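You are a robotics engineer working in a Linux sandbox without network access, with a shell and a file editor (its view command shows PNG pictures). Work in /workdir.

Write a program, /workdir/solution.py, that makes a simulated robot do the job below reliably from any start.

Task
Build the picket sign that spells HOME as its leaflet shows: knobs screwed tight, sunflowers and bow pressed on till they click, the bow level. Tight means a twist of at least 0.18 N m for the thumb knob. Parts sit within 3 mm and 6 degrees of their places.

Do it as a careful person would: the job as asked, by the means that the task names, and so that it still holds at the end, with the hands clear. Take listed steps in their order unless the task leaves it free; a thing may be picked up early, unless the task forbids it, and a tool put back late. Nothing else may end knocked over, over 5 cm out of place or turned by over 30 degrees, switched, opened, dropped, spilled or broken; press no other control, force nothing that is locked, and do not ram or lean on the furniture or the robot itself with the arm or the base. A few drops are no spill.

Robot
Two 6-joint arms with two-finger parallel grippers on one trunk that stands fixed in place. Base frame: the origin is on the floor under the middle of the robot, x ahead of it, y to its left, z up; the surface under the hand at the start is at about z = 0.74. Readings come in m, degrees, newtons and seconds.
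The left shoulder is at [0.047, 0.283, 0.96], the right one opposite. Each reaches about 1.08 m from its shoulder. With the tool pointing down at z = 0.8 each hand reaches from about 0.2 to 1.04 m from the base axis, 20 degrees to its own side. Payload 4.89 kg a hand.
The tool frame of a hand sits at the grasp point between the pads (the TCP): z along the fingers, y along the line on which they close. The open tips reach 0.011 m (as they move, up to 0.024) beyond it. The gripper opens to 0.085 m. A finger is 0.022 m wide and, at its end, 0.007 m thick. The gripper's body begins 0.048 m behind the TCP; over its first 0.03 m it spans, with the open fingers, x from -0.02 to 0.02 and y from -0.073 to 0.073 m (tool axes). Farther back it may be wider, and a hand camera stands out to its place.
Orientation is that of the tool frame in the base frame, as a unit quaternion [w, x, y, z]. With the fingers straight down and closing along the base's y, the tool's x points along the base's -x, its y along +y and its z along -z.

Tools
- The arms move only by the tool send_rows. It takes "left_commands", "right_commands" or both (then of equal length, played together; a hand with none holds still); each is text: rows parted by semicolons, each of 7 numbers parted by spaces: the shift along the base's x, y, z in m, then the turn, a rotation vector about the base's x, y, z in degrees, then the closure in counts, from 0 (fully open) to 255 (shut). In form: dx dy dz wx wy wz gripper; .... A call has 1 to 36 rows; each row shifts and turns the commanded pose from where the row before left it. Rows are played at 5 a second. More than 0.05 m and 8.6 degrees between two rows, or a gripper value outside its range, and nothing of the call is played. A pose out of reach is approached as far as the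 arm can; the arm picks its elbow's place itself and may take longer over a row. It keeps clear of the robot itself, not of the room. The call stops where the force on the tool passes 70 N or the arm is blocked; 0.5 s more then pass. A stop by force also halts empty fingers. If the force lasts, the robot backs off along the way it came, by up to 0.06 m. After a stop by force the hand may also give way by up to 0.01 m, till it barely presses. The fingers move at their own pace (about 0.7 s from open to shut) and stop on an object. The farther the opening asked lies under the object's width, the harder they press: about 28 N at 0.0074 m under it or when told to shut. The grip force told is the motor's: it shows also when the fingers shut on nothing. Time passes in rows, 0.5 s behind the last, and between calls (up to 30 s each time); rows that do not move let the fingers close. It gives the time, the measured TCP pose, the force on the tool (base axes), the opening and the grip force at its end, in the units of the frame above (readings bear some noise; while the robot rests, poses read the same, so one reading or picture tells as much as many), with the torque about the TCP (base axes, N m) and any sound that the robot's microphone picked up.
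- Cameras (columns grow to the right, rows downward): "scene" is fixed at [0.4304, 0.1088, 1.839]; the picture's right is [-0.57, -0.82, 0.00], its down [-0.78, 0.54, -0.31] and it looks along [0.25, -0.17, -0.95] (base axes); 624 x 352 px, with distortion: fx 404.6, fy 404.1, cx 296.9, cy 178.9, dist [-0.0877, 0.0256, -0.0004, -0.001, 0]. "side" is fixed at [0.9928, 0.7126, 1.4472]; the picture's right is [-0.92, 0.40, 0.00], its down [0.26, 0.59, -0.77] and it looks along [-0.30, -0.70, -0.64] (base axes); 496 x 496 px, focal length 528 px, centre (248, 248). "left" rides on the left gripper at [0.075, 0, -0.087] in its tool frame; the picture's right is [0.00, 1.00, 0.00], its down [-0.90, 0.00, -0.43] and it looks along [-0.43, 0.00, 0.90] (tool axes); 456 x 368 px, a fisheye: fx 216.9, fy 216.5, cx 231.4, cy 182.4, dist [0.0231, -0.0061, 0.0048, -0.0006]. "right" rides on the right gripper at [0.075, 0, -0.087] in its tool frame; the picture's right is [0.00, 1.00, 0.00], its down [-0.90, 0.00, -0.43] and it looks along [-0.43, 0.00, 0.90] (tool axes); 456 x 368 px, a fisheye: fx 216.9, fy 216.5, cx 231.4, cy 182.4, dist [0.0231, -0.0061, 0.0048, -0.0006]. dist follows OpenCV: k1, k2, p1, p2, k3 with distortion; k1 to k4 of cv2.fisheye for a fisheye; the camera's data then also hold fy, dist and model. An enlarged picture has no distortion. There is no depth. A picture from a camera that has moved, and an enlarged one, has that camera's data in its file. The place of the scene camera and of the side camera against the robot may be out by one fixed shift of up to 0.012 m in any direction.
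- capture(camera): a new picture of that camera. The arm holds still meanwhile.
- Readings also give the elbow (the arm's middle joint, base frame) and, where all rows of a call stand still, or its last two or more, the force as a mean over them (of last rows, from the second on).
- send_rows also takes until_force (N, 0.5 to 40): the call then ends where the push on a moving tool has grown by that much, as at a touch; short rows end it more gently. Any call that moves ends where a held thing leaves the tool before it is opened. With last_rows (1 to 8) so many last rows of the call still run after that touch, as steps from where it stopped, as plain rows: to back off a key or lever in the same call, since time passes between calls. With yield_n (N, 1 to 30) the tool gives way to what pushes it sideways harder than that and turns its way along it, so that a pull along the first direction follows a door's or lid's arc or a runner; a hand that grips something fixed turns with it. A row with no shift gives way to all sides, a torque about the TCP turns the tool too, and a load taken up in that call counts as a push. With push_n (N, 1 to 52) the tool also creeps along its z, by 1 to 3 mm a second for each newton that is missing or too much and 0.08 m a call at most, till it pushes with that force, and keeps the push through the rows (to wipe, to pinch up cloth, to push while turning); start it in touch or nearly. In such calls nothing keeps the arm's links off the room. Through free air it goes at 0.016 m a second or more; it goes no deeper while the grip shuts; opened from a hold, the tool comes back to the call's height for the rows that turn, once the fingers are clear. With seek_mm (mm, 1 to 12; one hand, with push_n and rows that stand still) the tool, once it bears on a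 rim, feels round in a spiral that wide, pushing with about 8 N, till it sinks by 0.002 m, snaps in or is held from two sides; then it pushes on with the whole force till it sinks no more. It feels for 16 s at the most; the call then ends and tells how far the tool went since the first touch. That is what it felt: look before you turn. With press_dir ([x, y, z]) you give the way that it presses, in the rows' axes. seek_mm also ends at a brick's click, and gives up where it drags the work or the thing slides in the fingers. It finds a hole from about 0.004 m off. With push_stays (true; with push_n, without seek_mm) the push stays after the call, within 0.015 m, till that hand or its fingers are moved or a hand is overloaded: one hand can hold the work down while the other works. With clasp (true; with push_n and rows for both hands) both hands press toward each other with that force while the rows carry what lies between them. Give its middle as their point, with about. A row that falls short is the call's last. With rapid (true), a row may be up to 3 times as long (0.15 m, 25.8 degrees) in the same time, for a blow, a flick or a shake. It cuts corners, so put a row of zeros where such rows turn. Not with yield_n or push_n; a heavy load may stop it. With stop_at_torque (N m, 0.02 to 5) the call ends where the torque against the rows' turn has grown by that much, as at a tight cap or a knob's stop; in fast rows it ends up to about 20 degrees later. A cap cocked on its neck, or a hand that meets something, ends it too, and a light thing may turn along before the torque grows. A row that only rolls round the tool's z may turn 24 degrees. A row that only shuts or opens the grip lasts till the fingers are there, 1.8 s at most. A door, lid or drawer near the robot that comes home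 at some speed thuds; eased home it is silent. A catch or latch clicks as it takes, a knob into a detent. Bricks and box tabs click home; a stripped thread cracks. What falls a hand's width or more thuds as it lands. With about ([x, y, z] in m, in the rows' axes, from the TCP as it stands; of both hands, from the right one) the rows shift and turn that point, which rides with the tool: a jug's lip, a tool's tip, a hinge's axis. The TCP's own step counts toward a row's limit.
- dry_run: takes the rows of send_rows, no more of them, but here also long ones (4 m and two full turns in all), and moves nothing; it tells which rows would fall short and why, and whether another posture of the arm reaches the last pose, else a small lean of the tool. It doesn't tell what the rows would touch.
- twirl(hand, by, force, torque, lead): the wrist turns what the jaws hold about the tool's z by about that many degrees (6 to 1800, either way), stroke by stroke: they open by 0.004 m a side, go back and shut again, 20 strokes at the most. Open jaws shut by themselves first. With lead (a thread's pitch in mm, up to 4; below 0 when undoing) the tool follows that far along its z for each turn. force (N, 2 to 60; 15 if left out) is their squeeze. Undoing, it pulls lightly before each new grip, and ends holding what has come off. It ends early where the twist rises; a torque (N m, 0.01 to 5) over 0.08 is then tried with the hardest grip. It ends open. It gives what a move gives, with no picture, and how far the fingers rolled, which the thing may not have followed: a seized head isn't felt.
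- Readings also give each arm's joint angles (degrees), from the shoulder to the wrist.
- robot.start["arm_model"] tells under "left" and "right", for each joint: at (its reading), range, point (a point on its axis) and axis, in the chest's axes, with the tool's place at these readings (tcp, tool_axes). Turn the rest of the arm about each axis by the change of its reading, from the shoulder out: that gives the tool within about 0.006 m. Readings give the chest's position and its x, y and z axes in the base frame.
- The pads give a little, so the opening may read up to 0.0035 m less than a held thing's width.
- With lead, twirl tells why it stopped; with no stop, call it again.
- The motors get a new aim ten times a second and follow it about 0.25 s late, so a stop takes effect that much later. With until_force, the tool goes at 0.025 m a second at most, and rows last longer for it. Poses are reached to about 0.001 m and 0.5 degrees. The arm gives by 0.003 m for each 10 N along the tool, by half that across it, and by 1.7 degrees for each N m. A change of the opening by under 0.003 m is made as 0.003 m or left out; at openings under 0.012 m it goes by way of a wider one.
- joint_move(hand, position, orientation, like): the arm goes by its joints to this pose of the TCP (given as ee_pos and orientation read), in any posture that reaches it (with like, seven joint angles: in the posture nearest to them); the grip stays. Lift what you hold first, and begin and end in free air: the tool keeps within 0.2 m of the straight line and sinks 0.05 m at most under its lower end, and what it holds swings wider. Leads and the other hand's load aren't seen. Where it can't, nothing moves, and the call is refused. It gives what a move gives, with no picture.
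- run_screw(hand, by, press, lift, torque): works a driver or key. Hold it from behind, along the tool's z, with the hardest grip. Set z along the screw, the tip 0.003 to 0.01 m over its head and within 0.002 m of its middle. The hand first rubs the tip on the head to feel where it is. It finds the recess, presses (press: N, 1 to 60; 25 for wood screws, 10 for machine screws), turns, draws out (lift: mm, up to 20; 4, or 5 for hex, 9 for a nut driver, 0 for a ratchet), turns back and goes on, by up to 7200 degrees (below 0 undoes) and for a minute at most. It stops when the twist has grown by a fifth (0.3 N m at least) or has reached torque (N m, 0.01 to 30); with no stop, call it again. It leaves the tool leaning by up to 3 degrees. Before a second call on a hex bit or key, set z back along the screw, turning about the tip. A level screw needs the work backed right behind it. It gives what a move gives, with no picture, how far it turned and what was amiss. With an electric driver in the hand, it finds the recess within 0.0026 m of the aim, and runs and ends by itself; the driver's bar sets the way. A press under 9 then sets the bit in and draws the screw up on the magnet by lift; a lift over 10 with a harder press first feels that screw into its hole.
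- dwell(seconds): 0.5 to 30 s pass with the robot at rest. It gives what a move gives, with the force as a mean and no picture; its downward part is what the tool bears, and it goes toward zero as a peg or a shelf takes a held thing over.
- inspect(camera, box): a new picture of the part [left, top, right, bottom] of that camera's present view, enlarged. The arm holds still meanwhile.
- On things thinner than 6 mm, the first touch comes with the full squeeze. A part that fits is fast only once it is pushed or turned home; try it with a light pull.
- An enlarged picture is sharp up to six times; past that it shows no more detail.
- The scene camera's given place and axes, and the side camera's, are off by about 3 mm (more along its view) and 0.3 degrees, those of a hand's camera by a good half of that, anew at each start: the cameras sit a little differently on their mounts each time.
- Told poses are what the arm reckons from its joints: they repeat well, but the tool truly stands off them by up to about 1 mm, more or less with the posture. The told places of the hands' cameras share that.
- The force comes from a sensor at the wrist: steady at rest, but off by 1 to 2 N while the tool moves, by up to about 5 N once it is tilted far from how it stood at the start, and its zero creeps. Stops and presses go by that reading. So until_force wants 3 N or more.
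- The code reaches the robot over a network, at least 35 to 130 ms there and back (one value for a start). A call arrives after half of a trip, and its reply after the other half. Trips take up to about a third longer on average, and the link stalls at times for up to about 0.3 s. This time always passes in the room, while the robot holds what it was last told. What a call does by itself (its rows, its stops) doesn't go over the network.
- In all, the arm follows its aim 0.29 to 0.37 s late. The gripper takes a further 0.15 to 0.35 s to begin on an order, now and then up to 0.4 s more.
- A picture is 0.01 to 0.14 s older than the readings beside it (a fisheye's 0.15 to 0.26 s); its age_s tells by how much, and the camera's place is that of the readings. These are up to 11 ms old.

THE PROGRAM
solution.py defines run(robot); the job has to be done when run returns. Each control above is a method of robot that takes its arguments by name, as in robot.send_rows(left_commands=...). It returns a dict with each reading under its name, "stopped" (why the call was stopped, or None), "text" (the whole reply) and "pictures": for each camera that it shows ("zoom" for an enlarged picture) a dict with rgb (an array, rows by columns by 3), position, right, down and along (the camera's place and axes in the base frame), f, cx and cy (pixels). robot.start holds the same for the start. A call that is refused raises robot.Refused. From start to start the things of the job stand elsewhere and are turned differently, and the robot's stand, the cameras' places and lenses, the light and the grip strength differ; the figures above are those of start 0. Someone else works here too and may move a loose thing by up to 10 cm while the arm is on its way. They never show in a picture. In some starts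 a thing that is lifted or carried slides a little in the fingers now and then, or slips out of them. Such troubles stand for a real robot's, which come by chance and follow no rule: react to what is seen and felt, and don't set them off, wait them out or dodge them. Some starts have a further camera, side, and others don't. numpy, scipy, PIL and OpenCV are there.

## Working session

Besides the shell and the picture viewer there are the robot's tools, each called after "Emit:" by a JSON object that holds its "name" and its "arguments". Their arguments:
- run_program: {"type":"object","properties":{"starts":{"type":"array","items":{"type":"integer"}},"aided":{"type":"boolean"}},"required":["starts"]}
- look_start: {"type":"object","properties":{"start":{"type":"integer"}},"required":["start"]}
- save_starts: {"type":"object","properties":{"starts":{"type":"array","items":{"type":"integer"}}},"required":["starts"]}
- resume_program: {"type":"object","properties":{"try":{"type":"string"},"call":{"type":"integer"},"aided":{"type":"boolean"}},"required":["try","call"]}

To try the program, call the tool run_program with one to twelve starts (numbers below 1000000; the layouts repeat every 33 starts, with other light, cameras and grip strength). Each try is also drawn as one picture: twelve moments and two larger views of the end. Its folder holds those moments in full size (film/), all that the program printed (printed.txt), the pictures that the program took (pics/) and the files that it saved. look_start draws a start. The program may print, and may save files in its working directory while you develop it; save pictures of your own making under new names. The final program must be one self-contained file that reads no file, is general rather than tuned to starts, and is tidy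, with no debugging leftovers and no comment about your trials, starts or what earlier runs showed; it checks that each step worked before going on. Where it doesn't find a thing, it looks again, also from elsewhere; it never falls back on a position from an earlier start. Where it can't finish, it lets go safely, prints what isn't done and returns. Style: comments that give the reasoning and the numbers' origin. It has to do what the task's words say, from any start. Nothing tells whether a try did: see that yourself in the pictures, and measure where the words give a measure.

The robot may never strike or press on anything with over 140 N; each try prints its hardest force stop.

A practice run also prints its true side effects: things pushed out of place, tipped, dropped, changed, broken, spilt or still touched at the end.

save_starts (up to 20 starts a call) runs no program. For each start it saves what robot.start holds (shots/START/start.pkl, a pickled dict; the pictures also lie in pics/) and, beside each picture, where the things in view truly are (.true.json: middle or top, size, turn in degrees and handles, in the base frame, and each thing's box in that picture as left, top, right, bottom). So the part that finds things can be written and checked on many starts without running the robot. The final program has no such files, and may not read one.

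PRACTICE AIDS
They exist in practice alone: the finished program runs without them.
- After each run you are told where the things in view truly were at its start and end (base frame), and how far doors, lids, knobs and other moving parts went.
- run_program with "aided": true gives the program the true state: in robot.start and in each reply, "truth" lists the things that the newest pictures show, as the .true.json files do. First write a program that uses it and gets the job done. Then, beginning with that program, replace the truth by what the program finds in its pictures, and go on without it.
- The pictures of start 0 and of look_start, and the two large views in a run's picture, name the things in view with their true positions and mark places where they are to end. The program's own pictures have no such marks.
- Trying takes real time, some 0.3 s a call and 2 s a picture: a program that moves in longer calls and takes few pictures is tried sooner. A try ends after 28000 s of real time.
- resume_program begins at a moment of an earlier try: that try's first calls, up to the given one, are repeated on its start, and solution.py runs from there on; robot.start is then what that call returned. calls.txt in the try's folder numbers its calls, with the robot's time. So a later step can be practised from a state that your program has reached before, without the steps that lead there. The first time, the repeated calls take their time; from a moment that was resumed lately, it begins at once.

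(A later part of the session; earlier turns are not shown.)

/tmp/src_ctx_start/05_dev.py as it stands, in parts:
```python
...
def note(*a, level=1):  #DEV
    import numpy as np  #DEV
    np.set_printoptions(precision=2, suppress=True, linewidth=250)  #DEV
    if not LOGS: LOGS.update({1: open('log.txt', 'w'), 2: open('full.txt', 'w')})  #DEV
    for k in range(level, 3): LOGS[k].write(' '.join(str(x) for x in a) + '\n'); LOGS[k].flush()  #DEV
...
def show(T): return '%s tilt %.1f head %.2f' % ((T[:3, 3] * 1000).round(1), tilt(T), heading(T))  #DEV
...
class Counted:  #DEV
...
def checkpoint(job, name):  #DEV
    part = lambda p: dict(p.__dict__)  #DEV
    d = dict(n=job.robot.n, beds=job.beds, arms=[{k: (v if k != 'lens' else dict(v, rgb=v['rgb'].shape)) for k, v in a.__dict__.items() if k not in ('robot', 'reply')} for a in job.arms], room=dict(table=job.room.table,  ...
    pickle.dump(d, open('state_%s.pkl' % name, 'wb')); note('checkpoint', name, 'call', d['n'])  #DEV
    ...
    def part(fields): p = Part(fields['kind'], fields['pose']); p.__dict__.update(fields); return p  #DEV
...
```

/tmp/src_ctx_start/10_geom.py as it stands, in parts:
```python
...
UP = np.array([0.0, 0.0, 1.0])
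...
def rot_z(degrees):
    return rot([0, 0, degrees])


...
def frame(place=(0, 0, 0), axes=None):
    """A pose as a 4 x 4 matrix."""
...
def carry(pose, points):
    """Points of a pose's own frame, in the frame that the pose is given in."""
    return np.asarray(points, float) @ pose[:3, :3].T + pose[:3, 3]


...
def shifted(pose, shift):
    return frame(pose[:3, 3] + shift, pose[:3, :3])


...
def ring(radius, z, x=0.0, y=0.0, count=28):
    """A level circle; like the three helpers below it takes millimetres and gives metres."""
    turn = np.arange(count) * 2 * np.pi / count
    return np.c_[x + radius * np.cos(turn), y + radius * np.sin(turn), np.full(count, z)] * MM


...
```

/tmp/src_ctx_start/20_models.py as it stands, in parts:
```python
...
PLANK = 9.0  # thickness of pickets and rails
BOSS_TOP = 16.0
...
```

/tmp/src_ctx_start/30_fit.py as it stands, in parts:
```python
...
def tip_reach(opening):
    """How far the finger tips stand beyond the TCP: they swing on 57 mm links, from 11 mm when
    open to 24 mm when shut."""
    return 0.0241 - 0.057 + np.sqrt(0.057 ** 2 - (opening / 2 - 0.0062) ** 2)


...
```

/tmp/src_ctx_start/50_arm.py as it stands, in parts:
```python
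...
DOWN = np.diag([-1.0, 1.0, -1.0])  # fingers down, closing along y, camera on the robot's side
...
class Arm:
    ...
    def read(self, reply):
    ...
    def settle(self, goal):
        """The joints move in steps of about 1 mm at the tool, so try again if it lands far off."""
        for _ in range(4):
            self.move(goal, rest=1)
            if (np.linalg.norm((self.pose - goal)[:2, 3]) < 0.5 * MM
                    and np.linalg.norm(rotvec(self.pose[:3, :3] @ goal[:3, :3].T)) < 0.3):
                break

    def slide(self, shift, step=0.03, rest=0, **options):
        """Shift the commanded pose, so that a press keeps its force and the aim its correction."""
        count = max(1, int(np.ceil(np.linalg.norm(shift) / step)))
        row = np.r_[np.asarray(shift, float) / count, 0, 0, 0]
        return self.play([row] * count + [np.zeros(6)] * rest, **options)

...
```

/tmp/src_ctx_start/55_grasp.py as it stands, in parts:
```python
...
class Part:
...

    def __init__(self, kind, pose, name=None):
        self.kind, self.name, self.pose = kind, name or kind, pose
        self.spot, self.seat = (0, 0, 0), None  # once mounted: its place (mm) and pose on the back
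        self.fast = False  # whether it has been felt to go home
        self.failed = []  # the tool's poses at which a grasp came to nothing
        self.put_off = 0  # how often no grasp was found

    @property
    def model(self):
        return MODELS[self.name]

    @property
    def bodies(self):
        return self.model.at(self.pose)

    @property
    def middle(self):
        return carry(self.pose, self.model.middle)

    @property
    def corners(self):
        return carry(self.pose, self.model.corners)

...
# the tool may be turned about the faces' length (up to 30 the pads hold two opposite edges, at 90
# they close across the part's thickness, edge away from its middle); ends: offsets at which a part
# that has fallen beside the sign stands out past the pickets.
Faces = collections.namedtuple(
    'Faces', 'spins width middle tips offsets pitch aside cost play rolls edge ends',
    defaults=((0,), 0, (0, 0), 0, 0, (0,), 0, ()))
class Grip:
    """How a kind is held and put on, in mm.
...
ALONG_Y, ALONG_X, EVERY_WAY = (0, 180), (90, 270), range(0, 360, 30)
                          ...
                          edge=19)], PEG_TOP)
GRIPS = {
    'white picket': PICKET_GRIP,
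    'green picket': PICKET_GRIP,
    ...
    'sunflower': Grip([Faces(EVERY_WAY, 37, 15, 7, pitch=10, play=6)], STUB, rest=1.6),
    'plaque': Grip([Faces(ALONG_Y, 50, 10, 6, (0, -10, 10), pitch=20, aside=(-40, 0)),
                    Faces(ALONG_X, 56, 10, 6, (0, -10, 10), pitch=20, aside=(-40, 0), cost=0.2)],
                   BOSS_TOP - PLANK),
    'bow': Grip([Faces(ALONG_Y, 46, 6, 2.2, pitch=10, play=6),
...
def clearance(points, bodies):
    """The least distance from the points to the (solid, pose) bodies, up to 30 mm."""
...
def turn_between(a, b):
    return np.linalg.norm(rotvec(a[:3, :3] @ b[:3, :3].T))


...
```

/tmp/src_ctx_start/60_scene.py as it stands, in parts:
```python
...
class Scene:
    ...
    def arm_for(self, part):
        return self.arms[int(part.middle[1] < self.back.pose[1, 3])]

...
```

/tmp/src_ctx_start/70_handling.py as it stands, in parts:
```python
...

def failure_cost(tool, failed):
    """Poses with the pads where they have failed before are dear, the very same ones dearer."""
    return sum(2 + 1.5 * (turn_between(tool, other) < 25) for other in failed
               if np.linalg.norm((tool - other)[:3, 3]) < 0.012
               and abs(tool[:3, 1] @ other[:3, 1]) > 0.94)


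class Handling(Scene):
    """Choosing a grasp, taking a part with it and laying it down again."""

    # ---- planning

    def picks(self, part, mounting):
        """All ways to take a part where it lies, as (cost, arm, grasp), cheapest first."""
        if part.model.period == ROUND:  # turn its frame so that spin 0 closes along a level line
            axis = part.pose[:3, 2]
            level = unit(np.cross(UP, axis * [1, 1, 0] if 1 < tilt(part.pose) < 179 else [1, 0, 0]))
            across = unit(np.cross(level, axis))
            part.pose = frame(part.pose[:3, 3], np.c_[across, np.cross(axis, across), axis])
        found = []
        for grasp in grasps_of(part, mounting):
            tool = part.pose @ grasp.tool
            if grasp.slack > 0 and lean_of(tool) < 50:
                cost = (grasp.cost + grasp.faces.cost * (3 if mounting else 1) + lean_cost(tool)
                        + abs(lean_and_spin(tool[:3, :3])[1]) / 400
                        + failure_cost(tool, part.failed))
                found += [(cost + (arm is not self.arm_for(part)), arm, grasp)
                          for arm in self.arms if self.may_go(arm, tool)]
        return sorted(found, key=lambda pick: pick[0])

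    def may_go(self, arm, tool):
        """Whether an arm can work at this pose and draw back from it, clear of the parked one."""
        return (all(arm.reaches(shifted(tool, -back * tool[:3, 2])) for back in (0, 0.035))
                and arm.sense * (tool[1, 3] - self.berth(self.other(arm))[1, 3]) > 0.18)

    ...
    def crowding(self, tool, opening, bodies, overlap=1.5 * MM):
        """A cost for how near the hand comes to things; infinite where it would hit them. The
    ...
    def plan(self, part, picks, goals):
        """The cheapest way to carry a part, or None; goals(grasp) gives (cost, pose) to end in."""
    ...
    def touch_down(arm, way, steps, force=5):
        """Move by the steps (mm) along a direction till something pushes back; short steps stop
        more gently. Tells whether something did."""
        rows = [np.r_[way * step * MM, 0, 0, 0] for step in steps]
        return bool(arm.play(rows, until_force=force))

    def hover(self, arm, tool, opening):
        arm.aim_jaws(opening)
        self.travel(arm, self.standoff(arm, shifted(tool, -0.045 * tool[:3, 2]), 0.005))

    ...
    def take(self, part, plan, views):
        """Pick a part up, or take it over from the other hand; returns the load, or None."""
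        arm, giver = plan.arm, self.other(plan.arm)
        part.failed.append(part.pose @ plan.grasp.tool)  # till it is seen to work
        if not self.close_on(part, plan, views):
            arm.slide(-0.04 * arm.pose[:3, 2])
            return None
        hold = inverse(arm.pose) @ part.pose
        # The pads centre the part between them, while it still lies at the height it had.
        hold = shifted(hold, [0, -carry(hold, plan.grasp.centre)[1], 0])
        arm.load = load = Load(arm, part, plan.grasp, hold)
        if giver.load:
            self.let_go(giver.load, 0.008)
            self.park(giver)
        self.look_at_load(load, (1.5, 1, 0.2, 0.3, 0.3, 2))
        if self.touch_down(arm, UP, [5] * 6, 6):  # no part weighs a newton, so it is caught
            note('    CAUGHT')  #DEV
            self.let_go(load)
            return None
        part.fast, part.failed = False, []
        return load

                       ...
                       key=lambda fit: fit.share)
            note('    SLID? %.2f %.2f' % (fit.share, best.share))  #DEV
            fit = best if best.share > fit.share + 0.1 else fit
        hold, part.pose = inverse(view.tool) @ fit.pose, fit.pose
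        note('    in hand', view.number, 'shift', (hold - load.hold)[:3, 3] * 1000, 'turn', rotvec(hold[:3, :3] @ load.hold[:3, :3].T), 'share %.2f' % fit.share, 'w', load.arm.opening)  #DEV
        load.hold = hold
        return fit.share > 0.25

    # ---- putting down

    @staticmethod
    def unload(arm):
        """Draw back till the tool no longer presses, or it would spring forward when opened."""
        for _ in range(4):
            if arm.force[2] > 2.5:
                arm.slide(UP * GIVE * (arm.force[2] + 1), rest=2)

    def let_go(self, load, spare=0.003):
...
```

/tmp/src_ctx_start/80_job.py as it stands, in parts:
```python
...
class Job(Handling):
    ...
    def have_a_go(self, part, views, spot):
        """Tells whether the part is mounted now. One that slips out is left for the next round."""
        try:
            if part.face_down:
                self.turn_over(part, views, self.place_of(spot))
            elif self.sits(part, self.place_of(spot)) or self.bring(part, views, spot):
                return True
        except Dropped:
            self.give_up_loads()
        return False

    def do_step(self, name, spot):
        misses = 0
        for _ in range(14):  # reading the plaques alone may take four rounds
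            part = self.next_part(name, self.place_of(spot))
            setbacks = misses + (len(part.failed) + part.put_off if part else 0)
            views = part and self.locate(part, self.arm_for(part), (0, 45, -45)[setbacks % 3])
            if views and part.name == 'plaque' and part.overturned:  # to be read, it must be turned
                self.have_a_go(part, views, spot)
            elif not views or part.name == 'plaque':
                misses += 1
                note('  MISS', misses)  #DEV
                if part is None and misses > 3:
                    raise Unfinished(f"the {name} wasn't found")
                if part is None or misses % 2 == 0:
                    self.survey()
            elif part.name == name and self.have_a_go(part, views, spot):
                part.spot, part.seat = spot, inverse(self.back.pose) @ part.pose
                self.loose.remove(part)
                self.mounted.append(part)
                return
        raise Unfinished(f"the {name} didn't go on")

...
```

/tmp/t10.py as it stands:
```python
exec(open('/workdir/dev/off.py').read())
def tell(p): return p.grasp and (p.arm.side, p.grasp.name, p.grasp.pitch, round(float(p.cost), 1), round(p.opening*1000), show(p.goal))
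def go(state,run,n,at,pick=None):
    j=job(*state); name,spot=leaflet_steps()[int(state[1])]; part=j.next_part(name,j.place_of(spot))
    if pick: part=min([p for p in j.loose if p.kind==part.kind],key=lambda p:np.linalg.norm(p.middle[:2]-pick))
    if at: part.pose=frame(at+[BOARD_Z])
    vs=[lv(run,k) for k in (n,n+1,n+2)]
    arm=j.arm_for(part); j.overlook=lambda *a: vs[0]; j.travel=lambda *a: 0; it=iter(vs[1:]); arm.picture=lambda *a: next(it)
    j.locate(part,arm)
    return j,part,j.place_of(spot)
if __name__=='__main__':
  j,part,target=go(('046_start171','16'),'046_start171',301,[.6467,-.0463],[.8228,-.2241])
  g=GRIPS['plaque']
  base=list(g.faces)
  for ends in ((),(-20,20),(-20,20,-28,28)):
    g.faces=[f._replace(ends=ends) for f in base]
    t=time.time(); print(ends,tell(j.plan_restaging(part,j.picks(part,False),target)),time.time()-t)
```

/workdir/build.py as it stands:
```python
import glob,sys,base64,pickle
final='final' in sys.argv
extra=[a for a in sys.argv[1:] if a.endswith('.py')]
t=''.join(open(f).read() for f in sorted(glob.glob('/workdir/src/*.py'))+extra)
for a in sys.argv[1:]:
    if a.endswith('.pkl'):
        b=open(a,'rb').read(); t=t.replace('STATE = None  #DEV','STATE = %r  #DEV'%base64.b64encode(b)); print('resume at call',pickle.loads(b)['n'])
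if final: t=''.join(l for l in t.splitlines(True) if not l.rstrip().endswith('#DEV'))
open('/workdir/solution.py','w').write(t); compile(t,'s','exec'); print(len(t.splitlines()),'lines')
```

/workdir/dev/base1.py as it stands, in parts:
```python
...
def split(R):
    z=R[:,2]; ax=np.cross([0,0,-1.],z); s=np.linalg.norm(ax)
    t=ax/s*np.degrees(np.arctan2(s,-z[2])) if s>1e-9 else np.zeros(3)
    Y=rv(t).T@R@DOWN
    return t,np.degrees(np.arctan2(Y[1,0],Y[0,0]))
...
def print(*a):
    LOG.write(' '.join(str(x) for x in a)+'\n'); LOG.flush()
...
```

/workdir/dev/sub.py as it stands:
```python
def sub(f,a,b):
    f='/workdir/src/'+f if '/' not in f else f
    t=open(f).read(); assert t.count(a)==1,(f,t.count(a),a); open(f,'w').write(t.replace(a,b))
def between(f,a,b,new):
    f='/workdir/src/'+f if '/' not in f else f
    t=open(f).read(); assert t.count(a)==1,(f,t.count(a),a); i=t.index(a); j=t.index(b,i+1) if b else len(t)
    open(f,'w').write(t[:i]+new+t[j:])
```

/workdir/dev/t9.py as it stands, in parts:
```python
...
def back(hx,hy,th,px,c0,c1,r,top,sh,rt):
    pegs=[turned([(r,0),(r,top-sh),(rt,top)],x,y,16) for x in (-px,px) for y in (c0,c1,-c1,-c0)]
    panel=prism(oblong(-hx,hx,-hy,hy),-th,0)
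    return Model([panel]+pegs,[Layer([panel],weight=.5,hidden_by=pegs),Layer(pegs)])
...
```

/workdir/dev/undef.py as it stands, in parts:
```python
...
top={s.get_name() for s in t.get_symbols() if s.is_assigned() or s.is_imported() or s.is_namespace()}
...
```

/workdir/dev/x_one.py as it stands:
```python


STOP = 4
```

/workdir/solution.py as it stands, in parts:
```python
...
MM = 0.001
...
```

```bash
cd /workdir && cat > /tmp/e.py <<'E'
exec(open('/workdir/dev/sub.py').read())
sub('src/55_grasp.py',"""        self.failed = []  # the tool's poses at which a grasp came to nothing""","""        self.failed = []  # the tool's pose and the faces of each grasp that came to nothing""")
sub('src/55_grasp.py',"""# they close across the part's thickness, edge away from its middle); ends: offsets at which a part
# that has fallen beside the sign stands out past the pickets.""","""# they close across the part's thickness, edge away from its middle); ends: offsets at which a
# fallen part may stand out past the parts beside it.""")
sub('src/55_grasp.py',"""    'plaque': Grip([Faces(ALONG_Y, 50, 10, 6, (0, -10, 10), pitch=20, aside=(-40, 0)),
                    Faces(ALONG_X, 56, 10, 6, (0, -10, 10), pitch=20, aside=(-40, 0), cost=0.2)],
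                   BOSS_TOP - PLANK),""","""    'plaque': Grip([PLAQUE_SIDES, PLAQUE_SIDES._replace(spins=ALONG_X, width=56, cost=0.2)],
                   BOSS_TOP - PLANK),""")
sub('src/55_grasp.py',"""GRIPS = {
""","""PLAQUE_SIDES = Faces(ALONG_Y, 50, 10, 6, (0, -10, 10), pitch=20, aside=(-40, 0), ends=(-27, 27))
GRIPS = {
""")
between('src/70_handling.py','def failure_cost(','class Handling(','''def failure_cost(tool, faces, failed):
    """Faces at which a grasp has failed are dear, more so at the same place and lean."""
    cost = 0
    for other in (pose for pose, tried in failed if tried is faces):
        near = (np.linalg.norm((tool - other)[:3, 3]) < 0.012
                and abs(tool[:3, 1] @ other[:3, 1]) > 0.94)
        cost += 0.7 + near * (1.3 + 1.5 * (turn_between(tool, other) < 25))
    return cost


''')
sub('src/70_handling.py',"failure_cost(tool, part.failed))","failure_cost(tool, grasp.faces, part.failed))")
sub('src/70_handling.py',"part.failed.append(part.pose @ plan.grasp.tool)  # till it is seen to work","part.failed.append((part.pose @ plan.grasp.tool, plan.grasp.faces))  # till it has worked")
sub('src/80_job.py',"for _ in range(14):  # reading the plaques alone may take four rounds","for _ in range(24):  # reading the plaques may take four rounds, a fall a dozen")
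E
cat dev/sub.py; python3 /tmp/e.py; grep -n "def failure_cost" -B2 -A14 src/70_handling.py; grep -n "219[0-9]\.\|220[0-9]\." runs/046_start171/calls.txt | cut -c1-120 | head; grep -n "checkpoint 16" runs/046_start171/log.txt; python3 /tmp/t10.py | tail -3
```

```text
def sub(f,a,b):
    f='/workdir/src/'+f if '/' not in f else f
    t=open(f).read(); assert t.count(a)==1,(f,t.count(a),a); open(f,'w').write(t.replace(a,b))
def between(f,a,b,new):
    f='/workdir/src/'+f if '/' not in f else f
    t=open(f).read(); assert t.count(a)==1,(f,t.count(a),a); i=t.index(a); j=t.index(b,i+1) if b else len(t)
    open(f,'w').write(t[:i]+new+t[j:])
13-
14-
15:def failure_cost(tool, faces, failed):
16-    """Faces at which a grasp has failed are dear, more so at the same place and lean."""
17-    cost = 0
18-    for other in (pose for pose, tried in failed if tried is faces):
19-        near = (np.linalg.norm((tool - other)[:3, 3]) < 0.012
20-                and abs(tool[:3, 1] @ other[:3, 1]) > 0.94)
21-        cost += 0.7 + near * (1.3 + 1.5 * (turn_between(tool, other) < 25))
22-    return cost
23-
24-
25-class Handling(Scene):
26-    """Choosing a grasp, taking a part with it and laying it down again."""
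27-
28-    # ---- planning
29-
1063:1063 2194.8 s send_rows
1064:1064 2196.0 s send_rows
1065:1065 2202.1 s send_rows
1066:1066 2202.2 s capture
1067:1067 2204.4 s send_rows
1068:1068 2204.7 s inspect
1069:1069 2207.1 s send_rows
1070:1070 2207.2 s inspect
548:checkpoint 16 call 1035
() None 31.383925676345825
(-20, 20) None 44.77662014961243
(-20, 20, -28, 28) ('right', (270, 56, 0, -28, [-0.0, 0.7, -1.9]), -120, 41.3, 72, '[ 673.48 -223.59  773.  ] tilt 75.00 head -0.77') 56.75946640968323
```

```bash
cd /workdir && sed -i 's/part = lambda p: dict(p.__dict__)  #DEV/part = lambda p: dict(p.__dict__, failed=[])  #DEV/' src/05_dev.py && printf "\n\nSTOP = 17\n" > dev/x_one.py && python3 build.py dev/x_one.py runs/046_start171/state_16.pkl && grep -c "failed=\[\]" solution.py
```

```text
resume at call 1035
2566 lines
1
```

Emit:
{"name": "resume_program", "arguments": {"try": "046_start171", "call": 1064}}

```text
start 171: the program ran to its end; ended at 3452 s after 644 calls; force stops 1, the hardest at 70 N; side effects: none; picture: runs/047_start171/film.png
truly, at the start (base frame, m): sign back middle [0.7, -0.015, 0.769], turned -90.0 degrees; white picket middle [0.663, 0.373, 0.765], turned 90.0 degrees; green picket middle [0.647, 0.285, 0.765], turned -90.0 degrees; white picket middle [0.646, -0.315, 0.765], turned -90.0 degrees; green picket middle [0.646, -0.4, 0.765], turned -90.0 degrees; cross rail middle [0.547, -0.015, 0.761], turned -90.0 degrees; cross rail middle [0.85, -0.015, 0.761], turned -90.0 degrees; letter h plaque middle [0.82, 0.285, 0.757], turned -90.0 degrees; wreath plaque middle [0.88, 0.38, 0.764], turned 142.0 degrees; letter m plaque middle [0.823, -0.224, 0.757], turned 152.0 degrees; letter e plaque middle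 [0.888, -0.424, 0.755], turned 44.0 degrees; thumb knob middle [0.507, 0.278, 0.753], turned 176.0 degrees; sunflower button middle [0.628, 0.171, 0.759], turned 5.0 degrees; thumb knob middle [0.55, 0.228, 0.758], turned 100.0 degrees; sunflower button middle [0.755, 0.195, 0.759], turned -90.0 degrees; thumb knob middle [0.537, -0.206, 0.758], turned 85.0 degrees
truly, at the end (base frame, m): sign back middle [0.7, -0.013, 0.769], turned -90.0 degrees; white picket middle [0.7, 0.085, 0.771], turned -90.0 degrees; green picket middle [0.699, 0.019, 0.771], turned -91.0 degrees; white picket middle [0.698, -0.046, 0.771], turned -91.0 degrees; green picket middle [0.698, -0.112, 0.771], turned -90.0 degrees; cross rail middle [0.625, -0.013, 0.776], turned -90.0 degrees; cross rail middle [0.749, -0.014, 0.776], turned -91.0 degrees; letter h plaque middle [0.688, 0.085, 0.78], turned -91.0 degrees; wreath plaque middle [0.688, 0.02, 0.788], turned -90.0 degrees; letter m plaque middle [0.702, -0.03, 0.785], turned -90.0 degrees; letter e plaque middle [0.89, -0.424, 0.755], turned 45.0 degrees; thumb knob middle [0.625, 0.086, 0.79], turned 156.0 degrees; sunflower button middle [0.625, 0.02, 0.792], turned -10.0 degrees; thumb knob middle [0.749, 0.085, 0.79], turned 79.0 degrees; sunflower button middle [0.749, 0.019, 0.792], turned -91.0 degrees; thumb knob middle [0.624, -0.112, 0.79], turned 53.0 degrees
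Stopped: the M didn't go on
Not mounted: M, E, bow
```

```bash
cd /workdir && grep -v "shows\|flat \|beside\|letters\|stock" runs/047_start171/log.txt | cut -c1-230 | head -90
```

```text
checkpoint 16 call 1035
STEP 16 M (0, -33.0, 9.0) t 2196.0
    refind []
    EDGE? bar 0.30 ['0.09 [ 877.4 -169.9  811.6] tilt 56.6 head -84.45', '0.08 [ 880.5 -171.1  810.5] tilt 60.7 head 163.13']
  located plaque [ 821. -225.  749.] tilt 0.0 head 60.00 share 0.00 views 0 NOT THERE
  MISS 1
    refind []
    EDGE? bar 0.30 ['-0.11 [ 879.3 -180.3  816.3] tilt 59.1 head 111.08', '-0.12 [ 875.3 -176.9  808.2] tilt 58.8 head 106.70']
  located plaque [ 821. -225.  749.] tilt 0.0 head 60.00 share 0.00 views 3 NOT THERE
  MISS 2
    refind [(0.64, [27.0, -100.0], 0.0, 'plaque')]
    refind [(0.7, [-6.0, 6.0], 0.0, 'plaque')]
  located plaque [699.9 -31.3 793.1] tilt 161.4 head -4.02 share 0.84 views 25 
  plan RESTAGE right (90, 56, 0, 27, [-0.0, 1.9, -5.7]) pitch 120 open 72 cost 42.9 goal [ 673.5 -223.6  773. ] tilt 75.0 head -0.77
    refit [699.9 -31.3 793. ] tilt 161.2 head -3.94
    refit [699.9 -31.4 793. ] tilt 161.4 head -3.98
    gripped 0.0444 0.1 hold [-19.   -3.5  38.1] tilt 59.7 head -90.01
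    WRONG WIDTH
    refind [(0.7, [11.0, 0.0], 0.0, 'plaque')]
  located plaque [702.4 -29.2 792.9] tilt 167.3 head -1.16 share 0.73 views 30 
  NO PLAN
    refind [(0.67, [6.0, 0.0], 0.0, 'plaque')]
  located plaque [702.4 -29.5 793.2] tilt 167.7 head -0.98 share 0.65 views 33 
  NO PLAN
    refind [(0.84, [3.0, 2.0], 140.0, 'plaque')]
  located E [ 887.6 -423.6  747. ] tilt 10.3 head 134.06 share 0.85 views 36 
    refind [(0.77, [6.0, -7.0], 0.0, 'plaque')]
  located plaque [702.4 -29.3 792.6] tilt 167.4 head -1.14 share 0.87 views 39 
  NO PLAN
    refind [(0.67, [9.0, -3.0], 0.0, 'plaque')]
  located plaque [702.5 -29.2 792.7] tilt 167.4 head -1.22 share 0.73 views 42 
  NO PLAN
    refind [(0.68, [6.0, 0.0], 0.0, 'plaque')]
  located plaque [702.5 -29.5 793. ] tilt 167.7 head -1.06 share 0.65 views 45 
  NO PLAN
    refind [(0.78, [6.0, -7.0], 0.0, 'plaque')]
  located plaque [702.5 -29.2 792.9] tilt 167.7 head -1.03 share 0.86 views 48 
  NO PLAN
    refind [(0.68, [9.0, -3.0], 0.0, 'plaque')]
  located plaque [702.5 -29.  792.7] tilt 166.9 head -1.22 share 0.69 views 51 
  NO PLAN
    refind [(0.69, [8.0, -1.0], 0.0, 'plaque')]
  located plaque [702.5 -29.4 792.9] tilt 167.5 head -0.94 share 0.65 views 54 
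  NO PLAN
    refind [(0.78, [6.0, -7.0], 0.0, 'plaque')]
  located plaque [702.4 -29.1 792.9] tilt 167.4 head -1.19 share 0.86 views 57 
  NO PLAN
    refind [(0.68, [9.0, -3.0], 0.0, 'plaque')]
  located plaque [702.3 -28.9 792.7] tilt 167.1 head -1.24 share 0.71 views 60 
  NO PLAN
    refind [(0.7, [8.0, 0.0], 0.0, 'plaque')]
  located plaque [702.5 -29.5 793.1] tilt 167.4 head -0.92 share 0.65 views 63 
  NO PLAN
    refind [(0.78, [6.0, -7.0], 0.0, 'plaque')]
  located plaque [702.6 -29.2 792.5] tilt 167.4 head -1.13 share 0.87 views 66 
  NO PLAN
    refind [(0.67, [9.0, -3.0], 0.0, 'plaque')]
  located plaque [702.4 -29.4 792.5] tilt 167.9 head -1.04 share 0.71 views 69 
  NO PLAN
    refind [(0.69, [8.0, 2.0], 0.0, 'plaque')]
  located plaque [702.6 -29.6 792.9] tilt 167.6 head -1.03 share 0.62 views 72 
  NO PLAN
    refind [(0.79, [6.0, -7.0], 0.0, 'plaque')]
  located plaque [702.5 -29.4 792.6] tilt 166.3 head -1.59 share 0.80 views 75 
  NO PLAN
    refind [(0.68, [9.0, -3.0], 0.0, 'plaque')]
  located plaque [702.6 -29.4 792.9] tilt 167.3 head -1.23 share 0.73 views 78 
  NO PLAN
    refind [(0.69, [6.0, 2.0], 0.0, 'plaque')]
  located plaque [702.3 -29.6 792.8] tilt 167.7 head -1.04 share 0.64 views 81 
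  NO PLAN
    refind [(0.79, [6.0, -7.0], 0.0, 'plaque')]
  located plaque [702.5 -29.6 792.1] tilt 166.8 head -1.45 share 0.85 views 84 
  NO PLAN
    refind [(0.69, [9.0, -1.0], 0.0, 'plaque')]
  located plaque [702.5 -29.3 792.5] tilt 167.6 head -1.17 share 0.72 views 87 
  NO PLAN
    refind [(0.68, [8.0, 0.0], 0.0, 'plaque')]
  located plaque [702.6 -29.2 792.7] tilt 167.7 head -0.99 share 0.69 views 90 
  NO PLAN
TRACE Traceback (most recent call last):
  File "solution.py", line 2554, in run
    job.build()
    ~~~~~~~~~^^
  File "solution.py", line 2529, in build
    self.do_step(name, spot)
    ~~~~~~~~~~~~^^^^^^^^^^^^
  File "solution.py", line 2493, in do_step
    raise Unfinished(f"the {name} didn't go on")
<run_path>.Unfinished: the M didn't go on
```

```bash
cd /workdir && cp /tmp/src_ctx_start/55_grasp.py src/55_grasp.py && cat > /tmp/e.py <<'E'
exec(open('/workdir/dev/sub.py').read())
sub('src/55_grasp.py',"""        self.failed = []  # the tool's poses at which a grasp came to nothing""","""        self.failed = []  # the tool's pose and the faces of each grasp that came to nothing""")
sub('src/70_handling.py','''    # ---- putting down
''','''    def drag_free(self, part):
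        """Draw a part that is hemmed in 20 mm toward the open, with shut fingers on its top.

        Under 4 N the pads hold better than the part's underside, and too weakly to move the sign.
        """
        arm, others = self.arm_for(part), self.others(part)
        points = carry(part.pose, part.model.inner)
        points[:, 2] = top = part.corners[:, 2].max()
        step = max(ring(20, 0, count=12), key=lambda step: sum(
            clearance(points + step * share, others) for share in (0.3, 0.6, 1)))
        note('  DRAG', step * 1000)  #DEV
        spins = [frame(np.r_[part.middle[:2], top + tip_reach(0)], rot_z(spin) @ DOWN)
                 for spin in (0, 45, -45, 90)]
        tool = min(spins, key=lambda tool: self.crowding(shifted(tool, -0.006 * UP), 0, others))
        part.put_off += 1
        if self.may_go(arm, tool) and self.may_go(arm, shifted(tool, step)):
            self.hover(arm, tool, 0)
            arm.settle(shifted(tool, UP * 0.006))
            if self.touch_down(arm, -UP, [1] * 20, 3):
                arm.slide(step, 0.002, push_n=4)
            note('    dragged', (arm.pose - tool)[:3, 3] * 1000, arm.force)  #DEV
            arm.slide(0.04 * UP, 0.01)

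    # ---- putting down
''')
sub('src/80_job.py','''            if part.face_down:
                self.turn_over''','''            if part.setbacks % 4 == 3:
                self.drag_free(part)
            elif part.face_down:
                self.turn_over''')
sub('src/80_job.py',"setbacks = misses + (len(part.failed) + part.put_off if part else 0)","setbacks = misses + (part.setbacks if part else 0)")
sub('src/55_grasp.py','''    @property
    def overturned(self):''','''    @property
    def setbacks(self):
        return len(self.failed) + self.put_off

    @property
    def overturned(self):''')
sub('src/70_handling.py',"part.fast, part.failed = False, []","part.fast, part.failed, part.put_off = False, [], 0")
E
python3 /tmp/e.py; grep -n "def ring" -A6 src/10_geom.py; cat > /tmp/t12.py <<'E'
exec(open('/tmp/t10.py').read().split("if __name__")[0])
VERB=False
def rate(j,part):
    others=j.others(part); points = carry(part.pose, part.model.inner); points[:, 2] = part.corners[:, 2].max()
    print(show(part.pose)); print([( (s[:2]*1000).round().tolist(), round(1000*sum(clearance(points + s * share, others) for share in (0.3, 0.6, 1)))) for s in ring(20,0,count=12)])
rate(*go(('046_start171','16'),'046_start171',301,[.6467,-.0463],[.8228,-.2241])[:2])
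rate(*go(('046_start170','05'),'046_start170',144,[.478,-.016])[:2])
E
python3 /tmp/t12.py
```

```text
122:def ring(radius, z, x=0.0, y=0.0, count=28):
123-    """A level circle; like the three helpers below it takes millimetres and gives metres."""
124-    turn = np.arange(count) * 2 * np.pi / count
125-    return np.c_[x + radius * np.cos(turn), y + radius * np.sin(turn), np.full(count, z)] * MM
126-
127-
128-def outline(corners, z):
[699.63 -31.19 793.09] tilt 160.60 head -4.06
[([20.0, 0.0], 3), ([17.0, 10.0], 5), ([10.0, 17.0], 8), ([0.0, 20.0], 15), ([-10.0, 17.0], 18), ([-17.0, 10.0], 21), ([-20.0, 0.0], 33), ([-17.0, -10.0], 42), ([-10.0, -17.0], 37), ([-0.0, -20.0], 19), ([10.0, -17.0], 7), ([17.0, -10.0], 4)]
[478.57 -15.8  760.19] tilt 77.89 head -1.92
[([20.0, 0.0], 8), ([17.0, 10.0], 8), ([10.0, 17.0], 8), ([0.0, 20.0], 9), ([-10.0, 17.0], 18), ([-17.0, 10.0], 31), ([-20.0, 0.0], 36), ([-17.0, -10.0], 31), ([-10.0, -17.0], 18), ([-0.0, -20.0], 8), ([10.0, -17.0], 8), ([17.0, -10.0], 8)]
```

```bash
cd /workdir && python3 build.py dev/x_one.py runs/046_start171/state_16.pkl; grep -n " 58[0-3]\.[0-9] s" runs/046_start170/calls.txt | head -4
```

```text
resume at call 1035
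2595 lines
403:403 580.0 s send_rows
404:404 581.1 s send_rows
```

Emit:
{"name": "resume_program", "arguments": {"try": "046_start171", "call": 1064}}

```text
start 171: the program ran to its end; ended at 2704 s after 371 calls; force stops 0; side effects: none; picture: runs/048_start171/film.png
truly, at the start (base frame, m): sign back middle [0.7, -0.015, 0.769], turned -90.0 degrees; white picket middle [0.663, 0.373, 0.765], turned 90.0 degrees; green picket middle [0.647, 0.285, 0.765], turned -90.0 degrees; white picket middle [0.646, -0.315, 0.765], turned -90.0 degrees; green picket middle [0.646, -0.4, 0.765], turned -90.0 degrees; cross rail middle [0.547, -0.015, 0.761], turned -90.0 degrees; cross rail middle [0.85, -0.015, 0.761], turned -90.0 degrees; letter h plaque middle [0.82, 0.285, 0.757], turned -90.0 degrees; wreath plaque middle [0.88, 0.38, 0.764], turned 142.0 degrees; letter m plaque middle [0.823, -0.224, 0.757], turned 152.0 degrees; letter e plaque middle [0.888, -0.424, 0.755], turned 44.0 degrees; thumb knob middle [0.507, 0.278, 0.753], turned 176.0 degrees; sunflower button middle [0.628, 0.171, 0.759], turned 5.0 degrees; thumb knob middle [0.55, 0.228, 0.758], turned 100.0 degrees; sunflower button middle [0.755, 0.195, 0.759], turned -90.0 degrees; thumb knob middle [0.537, -0.206, 0.758], turned 85.0 degrees
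truly, at the end (base frame, m): sign back middle [0.7, -0.014, 0.769], turned -91.0 degrees; white picket middle [0.699, 0.085, 0.771], turned -90.0 degrees; green picket middle [0.699, 0.019, 0.771], turned -91.0 degrees; white picket middle [0.698, -0.046, 0.771], turned -91.0 degrees; green picket middle [0.697, -0.113, 0.771], turned -91.0 degrees; cross rail middle [0.625, -0.013, 0.776], turned -90.0 degrees; cross rail middle [0.748, -0.015, 0.776], turned -91.0 degrees; letter h plaque middle [0.688, 0.085, 0.78], turned -91.0 degrees; wreath plaque middle [0.687, 0.02, 0.788], turned -91.0 degrees; letter m plaque middle [0.686, -0.046, 0.78], turned -91.0 degrees; letter e plaque middle [0.89, -0.424, 0.755], turned 45.0 degrees; thumb knob middle [0.625, 0.086, 0.79], turned 156.0 degrees; sunflower button middle [0.625, 0.02, 0.792], turned -10.0 degrees; thumb knob middle [0.749, 0.085, 0.79], turned 79.0 degrees; sunflower button middle [0.749, 0.019, 0.792], turned -91.0 degrees; thumb knob middle [0.623, -0.112, 0.79], turned 53.0 degrees
Not mounted: E, bow
```

```bash
cd /workdir && grep -v "shows\|flat \|beside\|letters\|stock\|refind\|refit" runs/048_start171/log.txt | cut -c1-200 | sed -n 9,70p; printf "\n\nSTOP = 6\n" > dev/x_one.py; python3 build.py dev/x_one.py runs/046_start170/state_05.pkl
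```

```text
  located plaque [699.9 -31.2 792.8] tilt 161.0 head -4.13 share 0.87 views 25 
  NO PLAN
  located plaque [699.8 -31.1 793.2] tilt 160.7 head -4.17 share 0.81 views 28 
  NO PLAN
  located E [ 887.7 -424.1  746.4] tilt 10.2 head 134.11 share 0.86 views 31 
  located plaque [700.  -31.4 793.3] tilt 160.7 head -3.86 share 0.77 views 34 
  NO PLAN
  located plaque [699.8 -31.4 792.9] tilt 160.5 head -4.15 share 0.87 views 37 
  DRAG [-17.32 -10.     0.  ]
    dragged [-17.06  -9.99  -6.44] [1.1 1.  3.8]
  located plaque [682.4 -40.8 795.3] tilt 179.9 head 176.15 share 0.81 views 40 
  plan RESTAGE right (270, 56, 0, -10, [0.0, 0.0, -0.0]) pitch -135 open 72 cost 44.3 goal [ 673.5 -223.6  773.8] tilt 90.0 head 179.23
    gripped 0.056 33.7 hold [14.4 -0.1 15.2] tilt 45.2 head 89.85
    in hand 45 shift [ 0.27 -0.09 -0.32] turn [-0.04 -0.06  0.03] share 0.93 w 0.056
    in hand 46 shift [-0.95 -0.08  1.52] turn [0.01 2.55 0.03] share 0.89 w 0.056
    EDGE? bar 0.30 ['1.17 [ 673.3 -223.7  774. ] tilt 90.0 head 179.54', '1.10 [ 673.4 -209.7  774. ] tilt 90.0 head -0.47']
  located plaque [ 673.3 -223.7  774. ] tilt 90.0 head 179.54 share 0.87 views 47 
  plan RESTAGE right (270, 56, 0, 0, [-0.0, 0.0, 0.0]) pitch -60 open 72 cost 10.0 goal [ 673.5 -223.6  763.3] tilt 35.0 head 179.23
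    gripped 0.056 33.6 hold [ 8.8  0.6 20.9] tilt 119.5 head 89.65
    in hand 52 shift [-0.56  0.11 -0.14] turn [ 0.01  1.13 -0.08] share 0.91 w 0.056
    in hand 53 shift [ 0.38 -0.    2.07] turn [0.01 0.34 0.18] share 0.95 w 0.056
  located M [ 673.4 -229.3  749.3] tilt 0.2 head 179.28 share 0.88 views 54 
  plan direct right (180, 50, 0, 0, [0.0, -0.0, 0.0]) pitch -5 open 66 cost 3.2 goal [685.9 -46.7 772. ] tilt 0.0 head -0.77
    gripped 0.05 33.8 hold [ 1.2  0.1 27.2] tilt 174.7 head -0.14
    in hand 59 shift [ 0.06 -0.1  -0.26] turn [ 0.37 -0.21 -0.08] share 0.97 w 0.05
    sign [60] [-0.29 -0.02 -0.09] turn 0.16 share 0.69 422
    in hand 61 shift [ 0.03 -0.05 -0.08] turn [0.22 0.02 0.02] share 0.95 w 0.05
    host 62 [0.02 0.4  0.  ] share 0.72 160 
    down: height 0.4 off [-0.23  0.03] force [-0.7  0.6 -0.4] True 
    sign [63] [ 0.17  0.14 -0.03] turn -0.07 share 0.63 521
    check 64 [-0.56  0.2 ] turn -0.50 shares [0.95]
resume at call 342
2595 lines
```

Emit:
{"name": "resume_program", "arguments": {"try": "046_start170", "call": 404}}

```text
start 170: the program ran to its end; ended at 832 s after 144 calls; force stops 0; side effects: none; picture: runs/049_start170/film.png
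truly, at the start (base frame, m): sign back middle [0.6, -0.015, 0.769], turned -90.0 degrees; white picket middle [0.546, 0.37, 0.765], turned -90.0 degrees; green picket middle [0.546, 0.285, 0.765], turned -90.0 degrees; white picket middle [0.547, -0.315, 0.765], turned -90.0 degrees; green picket middle [0.541, -0.449, 0.758], turned -124.0 degrees; cross rail middle [0.447, -0.015, 0.761], turned -90.0 degrees; cross rail middle [0.75, -0.015, 0.761], turned -90.0 degrees; letter h plaque middle [0.773, 0.294, 0.757], turned 139.0 degrees; wreath plaque middle [0.72, 0.37, 0.765], turned -90.0 degrees; letter m plaque middle [0.829, -0.293, 0.748], turned -63.0 degrees; letter e plaque middle [0.82, -0.406, 0.748], turned -56.0 degrees; thumb knob middle [0.471, 0.21, 0.758], turned 175.0 degrees; sunflower button middle [0.419, 0.225, 0.759], turned 4.0 degrees; thumb knob middle [0.565, 0.214, 0.758], turned 35.0 degrees; sunflower button middle [0.655, 0.195, 0.759], turned -90.0 degrees; thumb knob middle [0.435, -0.236, 0.758], turned 143.0 degrees
truly, at the end (base frame, m): sign back middle [0.6, -0.015, 0.769], turned -90.0 degrees; white picket middle [0.599, 0.084, 0.771], turned -91.0 degrees; green picket middle [0.598, 0.018, 0.771], turned -90.0 degrees; white picket middle [0.598, -0.048, 0.771], turned -90.0 degrees; green picket middle [0.599, -0.114, 0.771], turned -90.0 degrees; cross rail middle [0.525, -0.015, 0.776], turned 90.0 degrees; cross rail middle [0.649, -0.015, 0.776], turned -90.0 degrees; letter h plaque middle [0.773, 0.294, 0.757], turned 139.0 degrees; wreath plaque middle [0.72, 0.37, 0.765], turned -90.0 degrees; letter m plaque middle [0.829, -0.293, 0.748], turned -63.0 degrees; letter e plaque middle [0.82, -0.406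, 0.748], turned -56.0 degrees; thumb knob middle [0.471, 0.21, 0.758], turned 175.0 degrees; sunflower button middle [0.419, 0.225, 0.759], turned 4.0 degrees; thumb knob middle [0.565, 0.214, 0.758], turned 35.0 degrees; sunflower button middle [0.648, 0.226, 0.763], turned -54.0 degrees; thumb knob middle [0.435, -0.236, 0.758], turned 143.0 degrees
Not mounted: knob, knob, knob, knob, sunflower, sunflower, sunflower, sunflower, H, wreath, M, E, bow
```

```bash
cd /workdir && grep -v "shows\|flat \|beside\|letters\|stock\|refind\|refit" runs/049_start170/log.txt | cut -c1-200 | head -50
```

```text
checkpoint 05 call 342
STEP 5 rail (-62.0, 0, 9.0) t 581.1
    EDGE? bar 0.30 ['0.82 [479.5 -16.4 761.4] tilt 90.3 head -37.78', '0.81 [479.5 -16.4 761.5] tilt 90.3 head 144.03']
  located rail [479.5 -16.4 761.4] tilt 90.3 head -37.78 share 0.41 views 0 
  plan RESTAGE right (90, 9.0, 90, 135, [0.0, -0.0, -0.0]) pitch 0 open 25 cost 16.9 goal [448.8 -16.3 767.6] tilt 55.0 head -178.00
    BLOCKED 0.009053791627741451 True
    EDGE? bar 0.30 ['0.80 [480.6 -24.7 768.3] tilt 77.8 head -162.61', '0.70 [479.8  -6.7 772.2] tilt 78.5 head 18.41']
  located rail [480.6 -24.7 768.3] tilt 77.8 head -162.61 share 0.43 views 4 
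  plan RESTAGE right (270, 9.0, -90, 0, [3.9, -0.3, 0.8]) pitch 10 open 25 cost 12.5 goal [448.8 -16.3 767.6] tilt 55.0 head -178.00
    gripped 0.0092 25.6 hold [-2.2  6.7 30.9] tilt 87.7 head -13.77
    in hand 9 shift [ 0.01 -0.81  0.  ] turn [0.07 0.02 0.71] share 0.62 w 0.0092
    in hand 10 shift [-0.07  0.29  1.71] turn [ 0.11 -1.67  0.74] share 0.77 w 0.0092
    EDGE? bar 0.30 ['0.56 [453.3  -2.7 758.7] tilt 60.2 head 173.37', '0.50 [451.    0.3 755.9] tilt 78.2 head 175.95']
  located rail [453.3  -2.7 758.7] tilt 60.2 head 173.37 share 0.26 views 11 NOT THERE
  MISS 1
    EDGE? bar 0.30 ['0.64 [459.4  -6.1 770.9] tilt 90.7 head -173.56', '0.62 [449.4  -4.4 760. ] tilt 77.2 head -178.57']
  located rail [459.4  -6.1 770.9] tilt 90.7 head -173.56 share 0.29 views 14 
  plan RESTAGE left (270, 9.0, -90, 0, [0.0, 0.0, -0.0]) pitch 0 open 25 cost 9.3 goal [845.9 435.2 750.6] tilt 55.0 head -179.86
    gripped 0.0092 25.4 hold [ 0.2  4.2 23. ] tilt 90.0 head 171.85
    in hand 19 shift [0.   0.12 0.  ] turn [ 0.    0.   -0.13] share 0.38 w 0.0092
    in hand 20 shift [-0.   -0.05  2.71] turn [-0.03 -0.62 -0.04] share 0.95 w 0.0089
  located rail [843.9 435.1 740.2] tilt 0.1 head 0.35 share 0.77 views 21 
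  plan direct left (270, 26, 0, 0, [-0.0, 0.0, 0.0]) pitch 0 open 42 cost 1.3 goal [525.  -15.6 772. ] tilt 0.0 head 0.14
    gripped 0.026 25.8 hold [-0.2  0.3 26.8] tilt 179.6 head 90.17
    in hand 26 shift [ 0.11  0.06 -0.34] turn [ 0.02  0.16 -0.17] share 0.78 w 0.026
    sign [27] [0.08 1.45 0.27] turn 0.01 share 0.71 517
    in hand 28 shift [ 0.12 -0.05 -0.17] turn [-0.01  0.13 -0.04] share 0.80 w 0.026
    host 29 [-0.69  0.3   0.  ] share 0.81 56 
    down: height 0.8 off [ 0.46 -0.51] force [ 0.3 -0.3  1. ] True 
    sign [30] [ 0.21 -0.72  0.29] turn -0.16 share 0.74 778
    check 31 [-0.72  1.35] turn 0.13 shares [0.52]
```

```bash
cd /workdir && cat > /tmp/e.py <<'E'
exec(open('/workdir/dev/sub.py').read())
between('src/70_handling.py','    def drag_free(','    # ---- putting down','''    def drag_free(self, part):
        """Draw a part that is hemmed in 20 mm toward the open, with shut fingers on its top.

        Under 4 N the pads hold better than the part's underside, and too weakly to move the sign.
        """
        arm, others = self.arm_for(part), self.others(part)
        points = carry(part.pose, part.model.inner)
        points[:, 2] = top = part.corners[:, 2].max()

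        def openness(step):  # among equally open ways, the one away from the table's edge
            return (sum(clearance(points + step * share, others) for share in (0.3, 0.6, 1))
                    - 0.1 * np.linalg.norm(part.middle + step - self.back.middle))

        def cost(tool):
            return sum(self.crowding(end, 0, others) if self.may_go(arm, end) else np.inf
                       for end in (tool, shifted(tool, step)))

        step = max(ring(20, 0, count=12), key=openness)
        tool = min((frame(np.r_[part.middle[:2], top + tip_reach(0)], rot_z(spin) @ DOWN)
                    for spin in (0, 45, -45, 90)), key=cost)
        part.put_off += 1
        note('  DRAG', step * 1000, cost(tool))  #DEV
        if cost(tool) < np.inf:
            self.hover(arm, tool, 0)
            arm.settle(shifted(tool, UP * 0.006))
            if self.touch_down(arm, -UP, [1] * round((top - part.middle[2]) / MM + 8), 3):
                arm.slide(step, 0.002, push_n=4)
            note('    dragged', (arm.pose - tool)[:3, 3] * 1000, arm.force)  #DEV
            arm.slide(0.04 * UP, 0.01)

''')
E
python3 /tmp/e.py; cat > /tmp/t12.py <<'E'
exec(open('/tmp/t10.py').read().split("if __name__")[0])
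def rate(j,part):
    def stop(*a): raise KeyError
    j.hover=stop
    try: j.drag_free(part)
    except KeyError: print('would go')
rate(*go(('046_start171','16'),'046_start171',301,[.6467,-.0463],[.8228,-.2241])[:2])
rate(*go(('046_start170','05'),'046_start170',144,[.478,-.016])[:2])
E
python3 /tmp/t12.py | grep "DRAG\|would"; python3 build.py; python3 build.py final; awk 'length>100' solution.py; python3 dev/undef.py; python3 dev/unused.py; python3 build.py
```

```text
  DRAG [-17.3205 -10.       0.    ] 0.0
would go
  DRAG [-20.   0.   0.] 0.7245940203868182
would go
2599 lines
2505 lines
attr? CELL
attr? PLACES
attr? bearing
attr? out
attr? stretch
attr? twist
attrs never read set()
2599 lines
```

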